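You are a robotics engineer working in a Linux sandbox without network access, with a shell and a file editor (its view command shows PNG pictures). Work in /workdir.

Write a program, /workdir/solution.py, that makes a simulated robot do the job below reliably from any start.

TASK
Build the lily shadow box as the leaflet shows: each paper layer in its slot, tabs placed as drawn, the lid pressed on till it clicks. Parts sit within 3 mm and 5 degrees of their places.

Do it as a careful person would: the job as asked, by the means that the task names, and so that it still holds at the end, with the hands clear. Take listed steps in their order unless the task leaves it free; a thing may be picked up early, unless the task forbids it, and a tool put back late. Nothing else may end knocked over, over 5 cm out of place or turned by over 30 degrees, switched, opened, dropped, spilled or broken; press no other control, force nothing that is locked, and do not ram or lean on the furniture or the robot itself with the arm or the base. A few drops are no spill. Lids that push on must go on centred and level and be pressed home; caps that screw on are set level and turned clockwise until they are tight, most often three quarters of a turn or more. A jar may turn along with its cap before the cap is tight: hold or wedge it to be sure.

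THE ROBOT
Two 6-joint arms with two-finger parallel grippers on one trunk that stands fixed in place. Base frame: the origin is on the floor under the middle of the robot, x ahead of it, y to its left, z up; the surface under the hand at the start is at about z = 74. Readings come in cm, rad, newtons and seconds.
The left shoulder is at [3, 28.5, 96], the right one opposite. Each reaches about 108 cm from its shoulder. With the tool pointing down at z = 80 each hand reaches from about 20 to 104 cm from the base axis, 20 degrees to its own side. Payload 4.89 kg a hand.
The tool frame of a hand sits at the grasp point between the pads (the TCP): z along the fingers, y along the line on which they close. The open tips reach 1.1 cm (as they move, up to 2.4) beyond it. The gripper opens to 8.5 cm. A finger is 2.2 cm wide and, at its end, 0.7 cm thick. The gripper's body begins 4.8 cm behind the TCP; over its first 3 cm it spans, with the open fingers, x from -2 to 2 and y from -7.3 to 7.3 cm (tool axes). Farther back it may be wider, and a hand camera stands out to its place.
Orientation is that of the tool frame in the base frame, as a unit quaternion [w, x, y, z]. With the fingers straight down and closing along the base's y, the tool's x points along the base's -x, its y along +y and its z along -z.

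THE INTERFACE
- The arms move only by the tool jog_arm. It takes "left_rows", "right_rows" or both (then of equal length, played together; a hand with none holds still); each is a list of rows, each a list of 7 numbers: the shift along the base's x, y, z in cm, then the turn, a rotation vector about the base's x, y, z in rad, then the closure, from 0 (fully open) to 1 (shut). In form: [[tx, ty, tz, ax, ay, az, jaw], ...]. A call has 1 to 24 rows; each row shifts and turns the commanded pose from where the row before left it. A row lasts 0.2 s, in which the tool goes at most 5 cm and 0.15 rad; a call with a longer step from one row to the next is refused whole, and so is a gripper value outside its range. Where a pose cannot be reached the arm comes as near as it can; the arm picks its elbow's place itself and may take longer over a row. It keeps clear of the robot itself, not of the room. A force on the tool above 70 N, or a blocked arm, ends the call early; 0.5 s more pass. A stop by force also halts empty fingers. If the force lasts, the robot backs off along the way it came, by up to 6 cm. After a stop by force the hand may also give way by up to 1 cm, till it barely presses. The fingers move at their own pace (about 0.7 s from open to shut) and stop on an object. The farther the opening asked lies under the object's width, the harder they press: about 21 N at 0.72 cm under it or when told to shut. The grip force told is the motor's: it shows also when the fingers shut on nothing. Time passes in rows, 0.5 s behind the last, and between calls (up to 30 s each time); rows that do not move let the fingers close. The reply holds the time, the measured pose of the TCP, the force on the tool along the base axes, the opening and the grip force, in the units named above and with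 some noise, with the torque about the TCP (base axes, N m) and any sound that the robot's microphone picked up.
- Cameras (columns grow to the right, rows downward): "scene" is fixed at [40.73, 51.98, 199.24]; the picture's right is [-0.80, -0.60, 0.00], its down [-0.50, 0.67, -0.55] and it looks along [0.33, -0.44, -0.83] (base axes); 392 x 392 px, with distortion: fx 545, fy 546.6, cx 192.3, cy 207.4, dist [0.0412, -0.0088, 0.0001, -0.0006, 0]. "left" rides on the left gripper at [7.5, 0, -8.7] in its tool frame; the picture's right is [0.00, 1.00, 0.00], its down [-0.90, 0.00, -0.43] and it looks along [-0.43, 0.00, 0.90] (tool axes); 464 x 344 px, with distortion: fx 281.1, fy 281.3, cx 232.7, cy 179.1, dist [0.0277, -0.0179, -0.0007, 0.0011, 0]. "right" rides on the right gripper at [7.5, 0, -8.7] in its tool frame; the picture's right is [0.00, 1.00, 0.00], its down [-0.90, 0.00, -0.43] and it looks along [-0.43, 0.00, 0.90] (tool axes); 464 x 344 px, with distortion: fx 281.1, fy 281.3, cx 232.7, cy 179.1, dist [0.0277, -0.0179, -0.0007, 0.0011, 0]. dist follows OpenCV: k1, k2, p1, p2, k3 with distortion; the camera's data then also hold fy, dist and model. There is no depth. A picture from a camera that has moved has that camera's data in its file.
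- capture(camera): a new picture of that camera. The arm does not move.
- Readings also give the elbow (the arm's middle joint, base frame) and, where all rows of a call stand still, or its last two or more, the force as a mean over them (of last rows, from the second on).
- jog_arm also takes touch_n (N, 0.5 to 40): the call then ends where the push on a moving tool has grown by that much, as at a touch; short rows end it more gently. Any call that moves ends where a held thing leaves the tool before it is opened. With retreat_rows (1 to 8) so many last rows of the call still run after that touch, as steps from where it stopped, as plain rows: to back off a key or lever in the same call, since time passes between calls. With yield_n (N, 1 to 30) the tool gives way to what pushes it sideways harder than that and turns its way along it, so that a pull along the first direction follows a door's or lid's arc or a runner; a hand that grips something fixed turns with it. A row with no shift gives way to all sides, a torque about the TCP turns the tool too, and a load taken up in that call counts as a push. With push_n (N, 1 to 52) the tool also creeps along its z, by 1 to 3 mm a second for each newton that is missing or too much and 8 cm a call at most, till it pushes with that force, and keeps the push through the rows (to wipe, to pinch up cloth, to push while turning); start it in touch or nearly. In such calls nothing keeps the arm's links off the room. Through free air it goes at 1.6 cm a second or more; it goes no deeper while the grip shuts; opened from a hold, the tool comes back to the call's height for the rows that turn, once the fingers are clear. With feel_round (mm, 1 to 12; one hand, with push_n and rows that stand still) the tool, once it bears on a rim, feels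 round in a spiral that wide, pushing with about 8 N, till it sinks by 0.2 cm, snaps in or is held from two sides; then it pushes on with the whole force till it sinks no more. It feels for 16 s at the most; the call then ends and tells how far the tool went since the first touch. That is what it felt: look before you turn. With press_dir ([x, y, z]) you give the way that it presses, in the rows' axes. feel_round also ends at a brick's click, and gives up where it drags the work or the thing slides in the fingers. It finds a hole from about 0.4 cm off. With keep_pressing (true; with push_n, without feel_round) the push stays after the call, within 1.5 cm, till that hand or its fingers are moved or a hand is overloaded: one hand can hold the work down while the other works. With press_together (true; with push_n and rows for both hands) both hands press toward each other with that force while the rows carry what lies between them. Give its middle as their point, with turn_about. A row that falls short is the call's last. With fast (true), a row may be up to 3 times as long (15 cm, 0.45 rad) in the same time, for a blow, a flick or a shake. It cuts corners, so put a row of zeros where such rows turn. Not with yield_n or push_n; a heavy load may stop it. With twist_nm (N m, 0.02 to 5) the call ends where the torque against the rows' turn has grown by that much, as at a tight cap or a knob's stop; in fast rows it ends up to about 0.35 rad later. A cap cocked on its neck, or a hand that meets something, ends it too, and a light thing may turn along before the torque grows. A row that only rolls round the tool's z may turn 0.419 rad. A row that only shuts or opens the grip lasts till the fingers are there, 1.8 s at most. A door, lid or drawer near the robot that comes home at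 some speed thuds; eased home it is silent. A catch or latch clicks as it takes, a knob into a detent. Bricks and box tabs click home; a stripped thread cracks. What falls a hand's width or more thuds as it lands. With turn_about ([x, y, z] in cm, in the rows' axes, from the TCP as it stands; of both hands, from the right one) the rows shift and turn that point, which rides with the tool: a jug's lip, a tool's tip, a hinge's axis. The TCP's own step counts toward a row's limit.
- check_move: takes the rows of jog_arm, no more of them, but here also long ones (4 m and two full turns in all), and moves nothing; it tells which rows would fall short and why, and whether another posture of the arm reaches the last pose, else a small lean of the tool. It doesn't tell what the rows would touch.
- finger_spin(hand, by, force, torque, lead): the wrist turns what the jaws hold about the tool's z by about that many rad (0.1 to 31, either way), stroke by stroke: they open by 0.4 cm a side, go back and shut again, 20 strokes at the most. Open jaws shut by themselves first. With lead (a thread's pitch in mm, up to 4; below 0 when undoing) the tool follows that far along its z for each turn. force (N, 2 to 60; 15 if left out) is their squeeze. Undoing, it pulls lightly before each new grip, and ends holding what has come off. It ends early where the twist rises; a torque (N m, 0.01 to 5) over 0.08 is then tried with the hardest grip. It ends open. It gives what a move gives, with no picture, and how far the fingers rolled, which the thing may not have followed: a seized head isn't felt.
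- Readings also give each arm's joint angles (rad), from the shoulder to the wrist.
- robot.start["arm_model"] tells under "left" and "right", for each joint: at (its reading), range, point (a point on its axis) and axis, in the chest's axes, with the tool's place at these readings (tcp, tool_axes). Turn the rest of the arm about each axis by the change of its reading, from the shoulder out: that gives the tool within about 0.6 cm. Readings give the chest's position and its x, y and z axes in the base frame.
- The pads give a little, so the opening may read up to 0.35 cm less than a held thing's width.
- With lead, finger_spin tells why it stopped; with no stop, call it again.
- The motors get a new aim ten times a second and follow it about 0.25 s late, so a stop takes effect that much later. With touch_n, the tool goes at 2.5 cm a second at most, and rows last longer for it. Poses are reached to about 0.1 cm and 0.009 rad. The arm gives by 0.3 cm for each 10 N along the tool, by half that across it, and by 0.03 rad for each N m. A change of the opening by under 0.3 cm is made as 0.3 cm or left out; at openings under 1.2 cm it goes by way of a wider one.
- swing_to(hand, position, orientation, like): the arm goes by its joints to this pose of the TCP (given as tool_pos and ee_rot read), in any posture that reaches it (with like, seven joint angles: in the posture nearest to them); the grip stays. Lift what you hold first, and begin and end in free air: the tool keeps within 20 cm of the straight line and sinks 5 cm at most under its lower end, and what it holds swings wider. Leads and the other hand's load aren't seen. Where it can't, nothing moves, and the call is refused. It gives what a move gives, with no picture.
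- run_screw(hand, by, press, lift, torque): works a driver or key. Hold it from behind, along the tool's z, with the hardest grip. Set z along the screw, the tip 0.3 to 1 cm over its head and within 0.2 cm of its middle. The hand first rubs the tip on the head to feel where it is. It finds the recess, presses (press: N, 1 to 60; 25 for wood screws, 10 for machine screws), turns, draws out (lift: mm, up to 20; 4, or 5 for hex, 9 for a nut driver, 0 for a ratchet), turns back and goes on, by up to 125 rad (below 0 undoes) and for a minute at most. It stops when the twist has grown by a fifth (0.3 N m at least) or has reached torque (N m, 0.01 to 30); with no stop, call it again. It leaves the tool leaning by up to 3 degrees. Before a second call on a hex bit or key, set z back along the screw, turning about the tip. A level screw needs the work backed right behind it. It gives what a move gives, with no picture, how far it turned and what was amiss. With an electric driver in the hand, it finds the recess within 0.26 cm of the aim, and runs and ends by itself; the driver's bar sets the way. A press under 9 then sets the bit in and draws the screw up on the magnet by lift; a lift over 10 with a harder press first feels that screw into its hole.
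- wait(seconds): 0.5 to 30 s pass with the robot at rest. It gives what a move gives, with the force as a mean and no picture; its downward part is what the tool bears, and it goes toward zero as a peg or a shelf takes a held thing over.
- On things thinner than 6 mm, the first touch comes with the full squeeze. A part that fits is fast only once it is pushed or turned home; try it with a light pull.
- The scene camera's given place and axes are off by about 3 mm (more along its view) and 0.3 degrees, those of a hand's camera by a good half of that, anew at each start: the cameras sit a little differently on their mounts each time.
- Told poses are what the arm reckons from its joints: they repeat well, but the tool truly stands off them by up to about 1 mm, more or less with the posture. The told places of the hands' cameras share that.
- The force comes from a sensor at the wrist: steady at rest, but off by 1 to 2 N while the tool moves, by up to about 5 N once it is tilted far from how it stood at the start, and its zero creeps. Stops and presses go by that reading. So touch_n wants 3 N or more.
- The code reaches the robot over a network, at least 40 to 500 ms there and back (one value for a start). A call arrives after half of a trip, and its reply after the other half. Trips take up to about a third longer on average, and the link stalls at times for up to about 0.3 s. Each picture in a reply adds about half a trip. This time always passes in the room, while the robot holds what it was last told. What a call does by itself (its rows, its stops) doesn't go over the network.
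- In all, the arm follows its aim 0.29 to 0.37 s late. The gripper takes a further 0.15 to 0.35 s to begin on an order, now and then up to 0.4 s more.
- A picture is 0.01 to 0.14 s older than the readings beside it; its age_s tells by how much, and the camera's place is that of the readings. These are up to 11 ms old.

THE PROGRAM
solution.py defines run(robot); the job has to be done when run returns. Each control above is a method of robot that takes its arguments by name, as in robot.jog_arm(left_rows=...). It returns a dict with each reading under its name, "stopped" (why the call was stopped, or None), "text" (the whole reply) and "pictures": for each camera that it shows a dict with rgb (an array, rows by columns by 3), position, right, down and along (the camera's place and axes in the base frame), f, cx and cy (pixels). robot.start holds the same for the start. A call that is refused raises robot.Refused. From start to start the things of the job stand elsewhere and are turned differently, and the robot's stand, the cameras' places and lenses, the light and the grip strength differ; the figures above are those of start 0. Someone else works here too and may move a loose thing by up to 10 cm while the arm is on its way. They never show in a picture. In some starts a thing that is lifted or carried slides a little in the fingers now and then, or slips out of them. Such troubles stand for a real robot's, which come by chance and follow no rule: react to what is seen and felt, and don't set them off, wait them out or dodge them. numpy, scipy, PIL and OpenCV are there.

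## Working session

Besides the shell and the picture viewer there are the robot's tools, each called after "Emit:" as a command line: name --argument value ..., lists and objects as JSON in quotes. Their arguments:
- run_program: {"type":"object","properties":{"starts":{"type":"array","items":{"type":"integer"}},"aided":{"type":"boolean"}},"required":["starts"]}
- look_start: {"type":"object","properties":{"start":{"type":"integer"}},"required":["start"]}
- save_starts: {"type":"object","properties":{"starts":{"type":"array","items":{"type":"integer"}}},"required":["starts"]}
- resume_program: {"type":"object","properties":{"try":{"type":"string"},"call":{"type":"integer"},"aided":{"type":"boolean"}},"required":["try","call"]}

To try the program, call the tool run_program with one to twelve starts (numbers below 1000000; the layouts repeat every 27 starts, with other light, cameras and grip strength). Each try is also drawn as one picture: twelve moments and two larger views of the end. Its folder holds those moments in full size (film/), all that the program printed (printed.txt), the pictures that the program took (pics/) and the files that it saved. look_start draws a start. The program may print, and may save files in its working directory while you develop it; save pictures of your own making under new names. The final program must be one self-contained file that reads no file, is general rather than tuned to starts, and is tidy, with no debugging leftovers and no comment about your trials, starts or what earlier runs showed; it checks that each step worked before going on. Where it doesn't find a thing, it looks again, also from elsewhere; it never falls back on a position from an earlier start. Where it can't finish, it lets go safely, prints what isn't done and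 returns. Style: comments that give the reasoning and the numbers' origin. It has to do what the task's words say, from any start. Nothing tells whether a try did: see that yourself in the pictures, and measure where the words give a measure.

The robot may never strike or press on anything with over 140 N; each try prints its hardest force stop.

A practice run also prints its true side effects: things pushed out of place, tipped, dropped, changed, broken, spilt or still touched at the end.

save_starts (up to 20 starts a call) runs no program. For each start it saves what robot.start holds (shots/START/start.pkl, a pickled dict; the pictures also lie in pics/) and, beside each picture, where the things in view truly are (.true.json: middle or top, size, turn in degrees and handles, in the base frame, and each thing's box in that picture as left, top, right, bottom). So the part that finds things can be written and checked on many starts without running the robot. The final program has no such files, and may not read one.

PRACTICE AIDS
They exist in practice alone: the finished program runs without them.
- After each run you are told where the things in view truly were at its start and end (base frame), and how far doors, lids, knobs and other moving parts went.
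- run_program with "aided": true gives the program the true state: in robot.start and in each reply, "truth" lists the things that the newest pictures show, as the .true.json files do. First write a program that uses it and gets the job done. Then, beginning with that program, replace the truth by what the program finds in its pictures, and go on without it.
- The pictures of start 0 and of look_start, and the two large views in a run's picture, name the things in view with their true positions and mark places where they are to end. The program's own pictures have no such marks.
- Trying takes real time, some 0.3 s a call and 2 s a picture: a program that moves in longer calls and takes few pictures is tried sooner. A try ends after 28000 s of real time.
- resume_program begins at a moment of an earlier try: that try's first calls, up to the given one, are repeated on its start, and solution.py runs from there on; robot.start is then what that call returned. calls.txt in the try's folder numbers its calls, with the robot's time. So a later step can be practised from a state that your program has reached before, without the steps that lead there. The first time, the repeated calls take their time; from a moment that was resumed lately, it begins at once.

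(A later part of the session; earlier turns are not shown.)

Emit:
run_program --starts '[0,1,2,3,4,7,9,11,17,19,23,25]' --aided true

```text
start 0: the program ran to its end; ended at 662 s after 312 calls; force stops 0; side effects: none; picture: runs/013_start0/film.png
truly, at the start (base frame, cm): shadow box middle [85.3, -9.5, 80.4], turned -177.0 degrees; black paper layer middle [79.2, -37.0, 81.6], turned -106.0 degrees; green paper layer middle [76.6, 7.6, 81.6], turned -85.0 degrees; yellow paper layer middle [90.7, -40.4, 81.6], turned -106.0 degrees; red paper layer middle [65.0, 6.5, 81.6], turned -85.0 degrees; pink paper layer middle [84.9, -38.7, 81.6], turned -106.0 degrees; teal paper layer middle [82.5, 8.1, 81.6], turned -85.0 degrees; blue paper layer middle [71.0, 7.1, 81.6], turned -85.0 degrees; cream paper layer middle [73.4, -35.3, 81.6], turned -106.0 degrees; shadow box lid middle [68.2, -13.0, 76.9], turned -69.0 degrees; slotted rack middle [81.8, -37.7, 75.1], turned -106.0 degrees; slotted rack middle [73.8, 7.3, 75.1], turned -85.0 degrees
truly, at the end (base frame, cm): shadow box middle [61.3, -14.2, 80.4], turned -90.0 degrees; black paper layer middle [58.2, -14.3, 81.8], turned -90.0 degrees; green paper layer middle [59.1, -14.2, 81.8], turned -90.0 degrees; yellow paper layer middle [59.9, -14.2, 81.8], turned -90.0 degrees; teal paper layer middle [82.4, 8.1, 81.6], turned -85.0 degrees; shadow box lid middle [61.3, -14.2, 88.9], turned -90.0 degrees

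start 1: the program ran to its end; ended at 660 s after 326 calls; force stops 0; side effects: none; picture: runs/013_start1/film.png
truly, at the start (base frame, cm): shadow box middle [89.9, -4.8, 80.4], turned -112.0 degrees; black paper layer middle [73.9, -27.5, 81.6], turned -74.0 degrees; green paper layer middle [77.7, 25.9, 81.6], turned -118.0 degrees; yellow paper layer middle [85.4, -24.2, 81.6], turned -74.0 degrees; red paper layer middle [67.5, 31.3, 81.6], turned -118.0 degrees; pink paper layer middle [79.6, -25.9, 81.6], turned -74.0 degrees; teal paper layer middle [83.0, 23.1, 81.6], turned -118.0 degrees; blue paper layer middle [72.8, 28.5, 81.6], turned -118.0 degrees; cream paper layer middle [68.1, -29.2, 81.6], turned -74.0 degrees; shadow box lid middle [67.8, 4.2, 76.9], turned 115.0 degrees; slotted rack middle [75.3, 27.2, 75.1], turned -118.0 degrees
truly, at the end (base frame, cm): shadow box middle [71.5, 0.1, 80.4], turned -90.0 degrees; black paper layer middle [68.4, 0.1, 81.8], turned -90.0 degrees; green paper layer middle [69.3, 0.1, 81.8], turned -90.0 degrees; shadow box lid middle [71.5, 0.1, 88.9], turned 90.0 degrees; slotted rack middle [75.2, 27.2, 75.1], turned -118.0 degrees

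start 2: the program ran to its end; ended at 50 s after 20 calls; force stops 0; side effects: none; picture: runs/013_start2/film.png
truly, at the start (base frame, cm): shadow box middle [86.7, 1.5, 80.4], turned -95.0 degrees; black paper layer middle [71.4, -21.9, 81.6], turned -98.0 degrees; green paper layer middle [86.2, 35.3, 81.6], turned -71.0 degrees; yellow paper layer middle [83.3, -23.5, 81.6], turned -98.0 degrees; red paper layer middle [75.3, 31.5, 81.6], turned -71.0 degrees; pink paper layer middle [77.3, -22.7, 81.6], turned -98.0 degrees; teal paper layer middle [91.9, 37.3, 81.6], turned -71.0 degrees; blue paper layer middle [81.0, 33.5, 81.6], turned -71.0 degrees; cream paper layer middle [65.4, -21.1, 81.6], turned -98.0 degrees; shadow box lid middle [70.3, 5.8, 76.9], turned -61.0 degrees; slotted rack middle [74.1, -22.3, 75.1], turned -98.0 degrees
truly, at the end (base frame, cm): shadow box middle [86.7, 1.5, 80.4], turned -95.0 degrees; black paper layer middle [71.4, -21.9, 81.6], turned -98.0 degrees; green paper layer middle [86.2, 35.3, 81.6], turned -71.0 degrees; yellow paper layer middle [83.3, -23.5, 81.6], turned -98.0 degrees; pink paper layer middle [77.3, -22.7, 81.6], turned -98.0 degrees; teal paper layer middle [91.9, 37.3, 81.6], turned -71.0 degrees; blue paper layer middle [81.0, 33.5, 81.6], turned -71.0 degrees; cream paper layer middle [65.4, -21.1, 81.6], turned -98.0 degrees; shadow box lid middle [73.6, 7.9, 76.9], turned -74.0 degrees; slotted rack middle [74.1, -22.3, 75.1], turned -98.0 degrees; slotted rack middle [83.6, 34.4, 75.1], turned -71.0 degrees
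Traceback (most recent call last):
  File "solution.py", line 1296, in run
    try: _run(SPY)
         ~~~~^^^^^
  File "solution.py", line 1249, in run
    job.build()
    ~~~~~~~~~^^
  File "solution.py", line 1230, in build
    self.bring_box()
    ~~~~~~~~~~~~~~^^
  File "solution.py", line 1069, in bring_box
    self.clear_lid([(place, BAND_HALF) for place in path[::-2]])
    ~~~~~~~~~~~~~~^^^^^^^^^^^^^^^^^^^^^^^^^^^^^^^^^^^^^^^^^^^^^^
  File "solution.py", line 1050, in clear_lid
    arm.travel(shifted(goal, 1.5 * Z), height=goal[2, 3] + 16.5, shift=3)
    ~~~~~~~~~~^^^^^^^^^^^^^^^^^^^^^^^^^^^^^^^^^^^^^^^^^^^^^^^^^^^^^^^^^^^
  File "solution.py", line 628, in travel
    return self.move(*over, goal, **options)
           ~~~~~~~~~^^^^^^^^^^^^^^^^^^^^^^^^
  File "solution.py", line 616, in move
    return self.follow(poses[1:], **options)
           ~~~~~~~~~~~^^^^^^^^^^^^^^^^^^^^^^
  File "solution.py", line 609, in follow
    return self.jog([np.concatenate(step(a, b)) for a, b in zip(poses, poses[1:])], **options)
           ~~~~~~~~^^^^^^^^^^^^^^^^^^^^^^^^^^^^^^^^^^^^^^^^^^^^^^^^^^^^^^^^^^^^^^^^^^^^^^^^^^^
  File "solution.py", line 586, in jog
    raise Slipped(self)
<run_path>.Slipped: <<run_path>.Arm object at 0x7fb78327d400>

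start 3: the program ran to its end; ended at 18 s after 11 calls; force stops 0; side effects: none; picture: runs/013_start3/film.png
truly, at the start (base frame, cm): shadow box middle [91.9, -7.2, 80.4], turned -143.0 degrees; black paper layer middle [77.6, -26.2, 81.6], turned -96.0 degrees; green paper layer middle [81.4, 26.0, 81.6], turned -85.0 degrees; yellow paper layer middle [89.5, -27.4, 81.6], turned -96.0 degrees; red paper layer middle [69.9, 25.0, 81.6], turned -85.0 degrees; pink paper layer middle [83.6, -26.8, 81.6], turned -96.0 degrees; teal paper layer middle [87.4, 26.5, 81.6], turned -85.0 degrees; blue paper layer middle [75.9, 25.5, 81.6], turned -85.0 degrees; cream paper layer middle [71.6, -25.6, 81.6], turned -96.0 degrees; shadow box lid middle [83.7, 8.8, 76.9], turned -171.0 degrees; slotted rack middle [78.6, 25.8, 75.1], turned -85.0 degrees
truly, at the end (base frame, cm): shadow box middle [91.9, -7.2, 80.4], turned -143.0 degrees; black paper layer middle [77.6, -26.2, 81.6], turned -96.0 degrees; green paper layer middle [81.4, 26.0, 81.6], turned -85.0 degrees; yellow paper layer middle [89.5, -27.4, 81.6], turned -96.0 degrees; red paper layer middle [69.9, 25.0, 81.6], turned -85.0 degrees; pink paper layer middle [83.6, -26.8, 81.6], turned -96.0 degrees; teal paper layer middle [87.4, 26.5, 81.6], turned -85.0 degrees; blue paper layer middle [75.9, 25.5, 81.6], turned -85.0 degrees; cream paper layer middle [71.6, -25.6, 81.6], turned -96.0 degrees; shadow box lid middle [83.7, 8.8, 76.9], turned -171.0 degrees
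Not done: there is no place to set the lid aside

start 4: the program ran to its end; ended at 656 s after 315 calls; force stops 0; side effects: none; picture: runs/013_start4/film.png
truly, at the start (base frame, cm): shadow box middle [88.8, 2.2, 80.4], turned 97.0 degrees; black paper layer middle [71.0, -26.3, 81.6], turned -80.0 degrees; green paper layer middle [86.2, 26.4, 81.6], turned -95.0 degrees; yellow paper layer middle [82.8, -24.1, 81.6], turned -80.0 degrees; red paper layer middle [74.7, 27.3, 81.6], turned -95.0 degrees; pink paper layer middle [76.9, -25.2, 81.6], turned -80.0 degrees; teal paper layer middle [92.2, 25.9, 81.6], turned -95.0 degrees; blue paper layer middle [80.6, 26.8, 81.6], turned -95.0 degrees; cream paper layer middle [65.1, -27.3, 81.6], turned -80.0 degrees; shadow box lid middle [73.1, -4.0, 76.9], turned 81.0 degrees; slotted rack middle [73.7, -25.8, 75.1], turned -80.0 degrees; slotted rack middle [83.4, 26.6, 75.1], turned -95.0 degrees
truly, at the end (base frame, cm): shadow box middle [71.4, 2.0, 80.4], turned 90.0 degrees; shadow box lid middle [71.4, 2.0, 88.9], turned 90.0 degrees; slotted rack middle [73.7, -25.8, 75.1], turned -80.0 degrees

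start 7: the program ran to its end; ended at 723 s after 350 calls; force stops 0; side effects: none; picture: runs/013_start7/film.png
truly, at the start (base frame, cm): shadow box middle [88.2, -5.6, 80.4], turned 113.0 degrees; black paper layer middle [80.5, -28.0, 81.6], turned -73.0 degrees; green paper layer middle [89.6, 26.6, 81.6], turned -116.0 degrees; yellow paper layer middle [92.0, -24.5, 81.6], turned -73.0 degrees; red paper layer middle [79.3, 31.7, 81.6], turned -116.0 degrees; pink paper layer middle [86.2, -26.2, 81.6], turned -73.0 degrees; teal paper layer middle [95.0, 24.0, 81.6], turned -116.0 degrees; blue paper layer middle [84.6, 29.1, 81.6], turned -116.0 degrees; cream paper layer middle [74.8, -29.8, 81.6], turned -73.0 degrees; shadow box lid middle [69.8, 1.0, 76.9], turned -147.0 degrees
truly, at the end (base frame, cm): shadow box middle [71.2, 0.0, 80.4], turned 90.0 degrees; black paper layer middle [72.0, -30.9, 75.9], turned -75.0 degrees; yellow paper layer middle [81.3, -10.2, 74.2], turned -151.0 degrees; shadow box lid middle [71.2, 0.0, 88.9], turned -90.0 degrees

start 9: the program ran to its end; ended at 41 s after 20 calls; force stops 0; side effects: none; picture: runs/013_start9/film.png
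truly, at the start (base frame, cm): shadow box middle [87.4, 5.0, 80.4], turned 162.0 degrees; black paper layer middle [75.9, -16.4, 81.6], turned -122.0 degrees; green paper layer middle [92.7, 25.1, 81.6], turned -96.0 degrees; yellow paper layer middle [86.1, -22.7, 81.6], turned -122.0 degrees; red paper layer middle [81.2, 26.4, 81.6], turned -96.0 degrees; pink paper layer middle [81.0, -19.6, 81.6], turned -122.0 degrees; teal paper layer middle [98.7, 24.4, 81.6], turned -96.0 degrees; blue paper layer middle [87.2, 25.7, 81.6], turned -96.0 degrees; cream paper layer middle [70.8, -13.3, 81.6], turned -122.0 degrees; shadow box lid middle [66.7, 15.3, 76.9], turned -75.0 degrees; slotted rack middle [78.3, -17.9, 75.1], turned -122.0 degrees; slotted rack middle [90.0, 25.4, 75.1], turned -96.0 degrees
truly, at the end (base frame, cm): shadow box middle [87.4, 5.0, 80.4], turned 162.0 degrees; black paper layer middle [75.9, -16.4, 81.6], turned -122.0 degrees; green paper layer middle [92.7, 25.1, 81.6], turned -96.0 degrees; yellow paper layer middle [86.1, -22.7, 81.6], turned -122.0 degrees; red paper layer middle [81.2, 26.4, 81.6], turned -96.0 degrees; pink paper layer middle [81.0, -19.6, 81.6], turned -122.0 degrees; teal paper layer middle [98.7, 24.4, 81.6], turned -96.0 degrees; blue paper layer middle [87.2, 25.7, 81.6], turned -96.0 degrees; cream paper layer middle [70.8, -13.3, 81.6], turned -122.0 degrees; shadow box lid middle [68.1, 15.6, 76.9], turned -75.0 degrees; slotted rack middle [90.0, 25.4, 75.1], turned -96.0 degrees; slotted rack middle [78.3, -17.9, 75.1], turned -122.0 degrees
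Traceback (most recent call last):
  File "solution.py", line 1296, in run
    try: _run(SPY)
         ~~~~^^^^^
  File "solution.py", line 1249, in run
    job.build()
    ~~~~~~~~~^^
  File "solution.py", line 1230, in build
    self.bring_box()
    ~~~~~~~~~~~~~~^^
  File "solution.py", line 1069, in bring_box
    self.clear_lid([(place, BAND_HALF) for place in path[::-2]])
    ~~~~~~~~~~~~~~^^^^^^^^^^^^^^^^^^^^^^^^^^^^^^^^^^^^^^^^^^^^^^
  File "solution.py", line 1050, in clear_lid
    arm.travel(shifted(goal, 1.5 * Z), height=goal[2, 3] + 16.5, shift=3)
    ~~~~~~~~~~^^^^^^^^^^^^^^^^^^^^^^^^^^^^^^^^^^^^^^^^^^^^^^^^^^^^^^^^^^^
  File "solution.py", line 628, in travel
    return self.move(*over, goal, **options)
           ~~~~~~~~~^^^^^^^^^^^^^^^^^^^^^^^^
  File "solution.py", line 616, in move
    return self.follow(poses[1:], **options)
           ~~~~~~~~~~~^^^^^^^^^^^^^^^^^^^^^^
  File "solution.py", line 609, in follow
    return self.jog([np.concatenate(step(a, b)) for a, b in zip(poses, poses[1:])], **options)
           ~~~~~~~~^^^^^^^^^^^^^^^^^^^^^^^^^^^^^^^^^^^^^^^^^^^^^^^^^^^^^^^^^^^^^^^^^^^^^^^^^^^
  File "solution.py", line 586, in jog
    raise Slipped(self)
<run_path>.Slipped: <<run_path>.Arm object at 0x7f22982ed400>

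start 11: the program ran to its end; ended at 636 s after 322 calls; force stops 0; side effects: none; picture: runs/013_start11/film.png
truly, at the start (base frame, cm): shadow box middle [88.1, -5.4, 80.4], turned -95.0 degrees; black paper layer middle [73.2, -26.1, 81.6], turned -116.0 degrees; green paper layer middle [77.5, 20.3, 81.6], turned -55.0 degrees; yellow paper layer middle [83.9, -31.4, 81.6], turned -116.0 degrees; red paper layer middle [68.1, 13.6, 81.6], turned -55.0 degrees; pink paper layer middle [78.5, -28.7, 81.6], turned -116.0 degrees; teal paper layer middle [82.4, 23.7, 81.6], turned -55.0 degrees; blue paper layer middle [73.0, 17.0, 81.6], turned -55.0 degrees; cream paper layer middle [67.8, -23.4, 81.6], turned -116.0 degrees; shadow box lid middle [73.0, -2.0, 76.9], turned -3.0 degrees; slotted rack middle [75.6, -27.3, 75.1], turned -116.0 degrees; slotted rack middle [75.3, 18.7, 75.1], turned -55.0 degrees
truly, at the end (base frame, cm): shadow box middle [60.9, -4.1, 80.4], turned -90.0 degrees; black paper layer middle [57.7, -4.0, 81.8], turned -91.0 degrees; green paper layer middle [70.5, 15.0, 76.4], turned -55.0 degrees; yellow paper layer middle [59.6, -4.0, 81.8], turned -90.0 degrees; red paper layer middle [60.5, -4.1, 81.8], turned -90.0 degrees; shadow box lid middle [60.9, -4.1, 88.9], turned -90.0 degrees

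start 17: the program ran to its end; ended at 816 s after 362 calls; force stops 0; side effects: shadow lid on the floor; picture: runs/013_start17/film.png
truly, at the start (base frame, cm): shadow box middle [88.9, 4.0, 80.4], turned 87.0 degrees; black paper layer middle [87.3, -18.8, 81.6], turned -94.0 degrees; green paper layer middle [80.2, 29.1, 81.6], turned -88.0 degrees; yellow paper layer middle [99.3, -19.7, 81.6], turned -94.0 degrees; red paper layer middle [68.7, 28.7, 81.6], turned -88.0 degrees; pink paper layer middle [93.3, -19.2, 81.6], turned -94.0 degrees; teal paper layer middle [86.2, 29.3, 81.6], turned -88.0 degrees; blue paper layer middle [74.7, 28.9, 81.6], turned -88.0 degrees; cream paper layer middle [81.3, -18.3, 81.6], turned -94.0 degrees; shadow box lid middle [72.1, -0.2, 76.9], turned 136.0 degrees; slotted rack middle [77.4, 29.0, 75.1], turned -88.0 degrees
truly, at the end (base frame, cm): shadow box middle [70.3, 1.8, 80.4], turned 90.0 degrees; black paper layer middle [73.5, 1.8, 81.8], turned 90.0 degrees; green paper layer middle [72.6, 1.8, 81.8], turned 90.0 degrees; yellow paper layer middle [71.7, 1.8, 81.8], turned 90.0 degrees; red paper layer middle [70.7, 1.8, 81.8], turned 90.0 degrees; pink paper layer middle [69.8, 1.8, 81.8], turned 90.0 degrees; teal paper layer middle [68.9, 1.8, 81.8], turned 90.0 degrees; blue paper layer middle [68.0, 1.8, 81.8], turned 90.0 degrees; cream paper layer middle [67.2, 1.8, 81.8], turned 90.0 degrees; shadow box lid middle [102.4, -20.0, 2.9], turned 92.0 degrees; slotted rack middle [81.4, -20.4, 75.1], turned -95.0 degrees
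Not done: the lid can't be gripped

start 19: the program ran to its end; ended at 807 s after 371 calls; force stops 0; side effects: none; picture: runs/013_start19/film.png
truly, at the start (base frame, cm): shadow box middle [81.9, -1.2, 80.4], turned -93.0 degrees; black paper layer middle [82.9, -22.1, 81.6], turned -94.0 degrees; green paper layer middle [91.1, 22.8, 81.6], turned -85.0 degrees; yellow paper layer middle [94.9, -23.0, 81.6], turned -94.0 degrees; red paper layer middle [79.6, 21.8, 81.6], turned -85.0 degrees; pink paper layer middle [88.9, -22.6, 81.6], turned -94.0 degrees; teal paper layer middle [97.1, 23.3, 81.6], turned -85.0 degrees; blue paper layer middle [85.5, 22.3, 81.6], turned -85.0 degrees; cream paper layer middle [76.9, -21.7, 81.6], turned -94.0 degrees; shadow box lid middle [67.1, 1.9, 76.9], turned -112.0 degrees; slotted rack middle [88.3, 22.5, 75.1], turned -85.0 degrees
truly, at the end (base frame, cm): shadow box middle [71.3, 0.0, 80.4], turned -90.0 degrees; black paper layer middle [68.1, -0.1, 81.8], turned -90.0 degrees; green paper layer middle [69.0, 0.0, 81.8], turned -90.0 degrees; yellow paper layer middle [69.9, -0.1, 81.8], turned -90.0 degrees; red paper layer middle [79.9, 21.6, 81.6], turned -85.0 degrees; cream paper layer middle [76.7, -16.0, 76.3], turned -111.0 degrees; shadow box lid middle [71.3, 0.0, 88.9], turned -90.0 degrees

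start 23: the program ran to its end; ended at 641 s after 320 calls; force stops 0; side effects: none; picture: runs/013_start23/film.png
truly, at the start (base frame, cm): shadow box middle [97.6, -2.9, 80.4], turned -12.0 degrees; black paper layer middle [74.5, -23.2, 81.6], turned -91.0 degrees; green paper layer middle [81.1, 21.7, 81.6], turned -74.0 degrees; yellow paper layer middle [86.5, -23.5, 81.6], turned -91.0 degrees; red paper layer middle [70.1, 18.4, 81.6], turned -74.0 degrees; pink paper layer middle [80.5, -23.3, 81.6], turned -91.0 degrees; teal paper layer middle [86.9, 23.3, 81.6], turned -74.0 degrees; blue paper layer middle [75.8, 20.1, 81.6], turned -74.0 degrees; cream paper layer middle [68.5, -23.1, 81.6], turned -91.0 degrees; shadow box lid middle [73.4, -6.6, 76.9], turned 171.0 degrees; slotted rack middle [78.5, 20.9, 75.1], turned -74.0 degrees; slotted rack middle [77.3, -23.3, 75.1], turned -91.0 degrees
truly, at the end (base frame, cm): shadow box middle [71.5, -1.9, 80.4], turned -90.0 degrees; black paper layer middle [68.4, -1.9, 81.8], turned -90.0 degrees; green paper layer middle [69.3, -2.0, 81.8], turned -90.0 degrees; yellow paper layer middle [70.2, -2.0, 81.8], turned -90.0 degrees; red paper layer middle [71.0, -2.0, 81.8], turned -90.0 degrees; pink paper layer middle [72.0, -1.9, 81.8], turned -90.0 degrees; teal paper layer middle [72.9, -2.0, 81.8], turned -90.0 degrees; blue paper layer middle [73.8, -2.0, 81.8], turned -90.0 degrees; shadow box lid middle [71.5, -1.9, 88.9], turned -90.0 degrees

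start 25: the program ran to its end; ended at 853 s after 358 calls; force stops 0; side effects: shadow lid on the floor; picture: runs/013_start25/film.png
truly, at the start (base frame, cm): shadow box middle [89.5, 6.1, 80.4], turned 149.0 degrees; black paper layer middle [89.9, -15.1, 81.6], turned -93.0 degrees; green paper layer middle [89.1, 34.0, 81.6], turned -75.0 degrees; yellow paper layer middle [101.9, -15.7, 81.6], turned -93.0 degrees; red paper layer middle [77.9, 31.0, 81.6], turned -75.0 degrees; pink paper layer middle [95.9, -15.4, 81.6], turned -93.0 degrees; teal paper layer middle [94.9, 35.5, 81.6], turned -75.0 degrees; blue paper layer middle [83.7, 32.5, 81.6], turned -75.0 degrees; cream paper layer middle [83.9, -14.8, 81.6], turned -93.0 degrees; shadow box lid middle [73.3, 5.0, 76.9], turned 91.0 degrees
truly, at the end (base frame, cm): shadow box middle [71.3, 2.0, 80.4], turned 90.0 degrees; black paper layer middle [78.0, -19.7, 81.6], turned -93.0 degrees; green paper layer middle [73.6, 2.0, 81.8], turned 90.0 degrees; yellow paper layer middle [83.2, -20.1, 77.1], turned -93.0 degrees; red paper layer middle [71.8, 2.1, 81.8], turned 90.0 degrees; pink paper layer middle [70.9, 2.0, 81.8], turned 90.0 degrees; teal paper layer middle [70.0, 2.1, 81.8], turned 91.0 degrees; blue paper layer middle [69.1, 2.0, 81.8], turned 90.0 degrees; cream paper layer middle [68.2, 2.0, 81.8], turned 90.0 degrees
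Not done: a part is no longer to be seen
```

```bash
cd /workdir; ls; ls runs | tail -20; wc -l src/*.py dev/hook.py; cat src/10_geometry.py src/20_shapes.py
```

```text
dev
pics
runs
shots
solution.py
src
start0
view
010_start33
010_start34
010_start35
010_start36
010_start37
010_start38
011_start5
012_start5
013_start0
013_start1
013_start11
013_start17
013_start19
013_start2
013_start23
013_start25
013_start3
013_start4
013_start7
013_start9
   66 src/10_geometry.py
  171 src/20_shapes.py
  274 src/30_vision.py
  164 src/40_arm.py
  181 src/50_plan.py
  395 src/60_job.py
   47 dev/hook.py
 1298 total
import itertools

import cv2
import numpy as np
from scipy.optimize import linear_sum_assignment
from scipy.spatial.transform import Rotation

# ----------------------------------------------------------------------------------------------
# Poses are 4x4 matrices in cm; angles are in rad.
# ----------------------------------------------------------------------------------------------
X, Y, Z = np.eye(3)


def unit(v):
    return np.asarray(v, float) / np.linalg.norm(v)


def pose(position=(0, 0, 0), turn=(0, 0, 0)):
    """Pose from a position and a rotation vector."""
    T = np.eye(4)
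    T[:3, :3] = Rotation.from_rotvec(turn).as_matrix()
    T[:3, 3] = position
    return T


def frame(position, x, z):
    """Pose with the given z axis and its x axis as near as possible to the given one."""
    z = unit(z)
    x = unit(x - z * np.dot(x, z))
    T = np.eye(4)
    T[:3] = np.column_stack([x, np.cross(z, x), z, position])
    return T


def shifted(T, by):
    """The pose moved along the base axes."""
    return pose(by) @ T


def inverse(T):
    return np.linalg.inv(T)


def apply(T, points):
    return np.asarray(points, float) @ T[:3, :3].T + T[:3, 3]


def step(A, B):
    """Shift and rotation vector, in base axes, that lead from pose A to pose B."""
    return B[:3, 3] - A[:3, 3], Rotation.from_matrix(B[:3, :3] @ A[:3, :3].T).as_rotvec()


def gap(A, B):
    """Distance and angle between two poses."""
    shift, turn = step(A, B)
    return np.linalg.norm(shift), np.linalg.norm(turn)


def yaw_of(T):
    return np.arctan2(T[1, 0], T[0, 0])


def wrap(angle):
    return (angle + np.pi) % (2 * np.pi) - np.pi


# ----------------------------------------------------------------------------------------------
# The kit. Sizes (cm) are measured from close pictures of the parts.
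# Box, lid and rack: origin under the middle, z up, x along the layers, front (window) toward -y.
# Layer: origin over the middle at the height of the tab's top, x to the right, y up, z to the front.
# ----------------------------------------------------------------------------------------------
TABLE_Z = 74.0
WORK_DEPTH = 95.0       # the leaflet stands farther away than this
BOX_HALF, BOX_INNER, BOX_HEIGHT, BOX_FLOOR = (7.51, 4.41), (6.71, 3.8), 12.8, 1.0
BAND_HALF, BAND_Z = (7.85, 4.75), (11.4, 12.0)      # the wooden band on which the lid comes to rest
WINDOW_HALF, WINDOW_BOTTOM = 5.9, 1.8
SLOT_PITCH = 0.9
LID_HALF, LID_HEIGHT, HANDLE_HALF, HANDLE_TOP = (7.85, 4.75), 3.4, (3.0, 0.7), 5.8
RACK_HALF, RACK_PLATE, RAIL_HALF, RAIL_TOP = (7.8, 11.85), 0.5, (7.5, 0.74), 2.2
RACK_PITCH, RACK_FLOOR = 6.0, 0.8
LAYER_HALF, LAYER_HEIGHT, LAYER_THICK, TAB_HALF, TAB_HEIGHT = 6.6, 13.6, 0.4, 1.2, 1.8

# Steps 2 to 9 of the leaflet: from the back wall to the window, each with the place of its tab
# as seen through the window.
TABS = {"cream": 4.2, "blue": 1.4, "teal": -1.4, "pink": -4.2,
        "red": 4.2, "yellow": 1.4, "green": -1.4, "black": -4.2}
UPRIGHT = frame((0, 0, 0), X, -Y)       # a layer that stands in box or rack, facing the front

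# Colours relative to the table's, which takes out light and white balance:
# log(red / green), log(blue / green), green.
COLOURS = {"table": (0.0, 0.0, 0.9), "white": (-0.13, 0.15, 1.45), "wood": (0.06, -0.22, 1.15),
           "cream": (-0.11, 0.0, 1.5), "black": (-0.1, 0.2, 0.33), "yellow": (0.0, -0.8, 1.35),
           "pink": (0.15, 0.29, 1.2), "red": (1.0, 0.5, 0.4), "blue": (-0.45, 0.48, 0.85),
           "teal": (-0.9, 0.07, 0.75), "green": (-0.55, -0.6, 0.85)}


def cuboid(half, z):
    return np.array([-half[0], -half[1], z[0]]), np.array([half[0], half[1], z[1]])


def outline(half, spacing):
    """Points along a rectangle round the origin."""
    xs, ys = (np.linspace(-h, h, int(2 * h / spacing) + 2) for h in half)
    return [(x, y) for x in xs for y in (ys[0], ys[-1])] + [(x, y) for x in (xs[0], xs[-1]) for y in ys[1:-1]]


def grid(half, spacing):
    """Points that fill a rectangle round the origin."""
    return list(itertools.product(*(np.linspace(-h, h, int(2 * h / spacing) + 2) for h in half)))


class Shape:
    """What is known of a part's looks: solids that hide things, edges to fit, and colour marks
    (point, colour, weight) for the coarse search."""

    def __init__(self):
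        self.solids, self.marks = [], []
        self.edges = np.zeros((0, 4, 3))        # point, direction, normal of face 1 and of face 2
        self.cues, self.creases = np.array([], str), np.array([], bool)

    def add_edge(self, a, b, face1, face2, cue, crease=False):
        """The cue names the image feature that is higher on face 1 than beyond the edge. A crease
        shows whenever face 1 does; other edges are used only where they are the part's outline."""
        a, b = np.array(a, float), np.array(b, float)
        length = np.linalg.norm(b - a)
        spots = np.linspace(0.3, length - 0.3, max(int(length / 0.4), 1))
        rows = [(a + unit(b - a) * s, unit(b - a), face1, face2) for s in spots]
        self.edges = np.concatenate([self.edges, rows])
        self.cues = np.append(self.cues, [cue] * len(rows))
        self.creases = np.append(self.creases, [crease] * len(rows))

    def add_solid(self, low, high, cue=None, skip=()):
        """A cuboid and, with a cue, its edges except those of the faces whose normals are in skip."""
        self.solids.append((np.array(low, float), np.array(high, float)))
        if cue is None:
            return
        for i, j, k in ((0, 1, 2), (0, 2, 1), (1, 2, 0)):
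            for si, sj in itertools.product((-1, 1), repeat=2):
                faces = si * np.eye(3)[i], sj * np.eye(3)[j]
                if high[k] - low[k] < 1 or any(f @ s > 0 for f in faces for s in skip):
                    continue
                a = np.where(faces[0] + faces[1] > 0, high, low)
                self.add_edge(a, a + np.eye(3)[k] * (high[k] - low[k]), *faces, cue)

    def add_marks(self, points, z, colour, weight):
        self.marks += [(np.array([x, y, z]), colour, weight / len(points)) for x, y in points]


def sides(half, z):
    """Ends and outward normal of the four sides of a level rectangle."""
    for n, t in ((X, Y), (-X, Y), (Y, X), (-Y, X)):
        middle, along = n * [*half, 0] + z * Z, t * [*half, 0]
        yield middle - along, middle + along, n


def box_shape():
    s = Shape()
    (x, y), (xi, yi), top = BOX_HALF, BOX_INNER, BOX_HEIGHT
    for sign in (1, -1):
        s.add_solid(*np.sort([[sign * xi, -y, 0], [sign * x, y, top]], axis=0))
        s.add_solid(*np.sort([[-x, sign * yi, 0], [x, sign * y, top]], axis=0))
    s.add_solid(*cuboid(BAND_HALF, BAND_Z))
    for a, b, n in sides(BOX_HALF, top):
        s.add_edge(a, b, Z, n, "light")
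    for a, b, n in sides(BOX_INNER, top):
        s.add_edge(a, b, Z, -n, "light", crease=True)
    for a, b, n in sides(BOX_HALF, BAND_Z[1]):
        s.add_edge(a, b, n, -Z, "cold", crease=True)
    for a, b, n in sides(BOX_HALF, 0):
        s.add_edge(a, b, n, -Z, "light", crease=True)
    for sx, sy in itertools.product((-1, 1), repeat=2):
        s.add_edge((sx * x, sy * y, 0.5), (sx * x, sy * y, BAND_Z[0] - 0.5), sx * X, sy * Y, "light")
    # A bright ring at the rim's height, darker on both sides of it, over walls that hide the table.
    s.add_marks(outline(((x + xi) / 2, (y + yi) / 2), 1.0), top, "light", 2.0)
    s.add_marks(outline((x + 0.7, y + 0.7), 1.0), top, "light", -1.0)
    s.add_marks(outline((xi - 0.6, yi - 0.6), 1.0), top, "light", -1.0)
    s.add_marks(outline(BOX_INNER, 3.0), 6.0, "table", -0.3)
    return s


def lid_shape():
    s = Shape()
    s.add_solid(*cuboid(LID_HALF, (0, LID_HEIGHT)), "light")
    s.add_solid(*cuboid(HANDLE_HALF, (LID_HEIGHT, HANDLE_TOP)))
    s.add_marks(outline(np.subtract(LID_HALF, 0.7), 1.0), LID_HEIGHT, "white", 1.0)
    s.add_marks(outline(np.add(LID_HALF, 0.7), 1.0), LID_HEIGHT, "white", -0.8)
    s.add_marks(grid(np.subtract(HANDLE_HALF, 0.4), 0.6), HANDLE_TOP, "wood", 0.6)
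    return s


def layer_shape(name):
    s = Shape()
    half, tab = LAYER_THICK / 2, TABS[name]
    s.add_solid((-LAYER_HALF, -LAYER_HEIGHT, -half), (LAYER_HALF, -TAB_HEIGHT, half), name)
    s.add_solid((tab - TAB_HALF, -TAB_HEIGHT, -half), (tab + TAB_HALF, 0, half), name, skip=[-Y])
    middle, reach = (LAYER_HEIGHT + TAB_HEIGHT) / 2, (LAYER_HEIGHT - TAB_HEIGHT) / 2
    for inset, weight in ((0.45, 1.0), (-0.5, -1.0)):       # on the 0.9 cm wide frame, and beside it
        ring = outline((LAYER_HALF - inset, reach - inset), 1.0)
        s.add_marks([(x, y - middle) for x, y in ring], 0, name, weight)
    for side, weight in ((1, 0.2), (-1, -0.2)):             # the tab tells front from back
        s.add_marks([(side * tab + x, y - TAB_HEIGHT / 2) for x, y in grid((0.8, 0.5), 0.8)], 0, name, weight)
    return s


LAYERS = {name: layer_shape(name) for name in TABS}


def in_rack(place):
    """Pose of a layer in the rack's frame; places count from the front."""
    return pose((0, (place - 1.5) * RACK_PITCH, RACK_FLOOR + LAYER_HEIGHT)) @ UPRIGHT


def in_box(name):
    """Pose of a layer that is home, in the box's frame."""
    slot = list(TABS).index(name)
    return pose((0, (3.5 - slot) * SLOT_PITCH, BOX_FLOOR + LAYER_HEIGHT)) @ UPRIGHT


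def rack_shape(filled):
    """A rack with layers in these places."""
    s = Shape()
    s.add_solid(*cuboid(RACK_HALF, (0, RACK_PLATE)))
    for a, b, n in sides(RACK_HALF, RACK_PLATE):
        s.add_edge(a, b, Z, n, "warm", crease=True)
    for place in range(4):
        s.add_solid(*np.add(cuboid(RAIL_HALF, (RACK_PLATE, RAIL_TOP)), in_rack(place)[1, 3] * Y))
    s.add_marks(outline(np.subtract(RACK_HALF, 0.7), 1.5), RACK_PLATE, "wood", 1.0)
    s.add_marks(outline(np.add(RACK_HALF, 0.8), 1.5), RACK_PLATE, "wood", -1.0)
    for place in filled:
        y, top = in_rack(place)[1, 3], RACK_FLOOR + LAYER_HEIGHT - TAB_HEIGHT
        bar = np.linspace(-6, 6, 9)
        s.add_marks([(x, y) for x in bar], top - 0.4, "paper", 0.4)
        s.add_marks([(x, y + dy) for x in bar for dy in (-1.5, 1.5)], top + 0.6, "paper", -0.2)
        s.add_marks([(x, y) for x in (-6.15, 6.15)], top - 4, "paper", 0.15)
    return s
```

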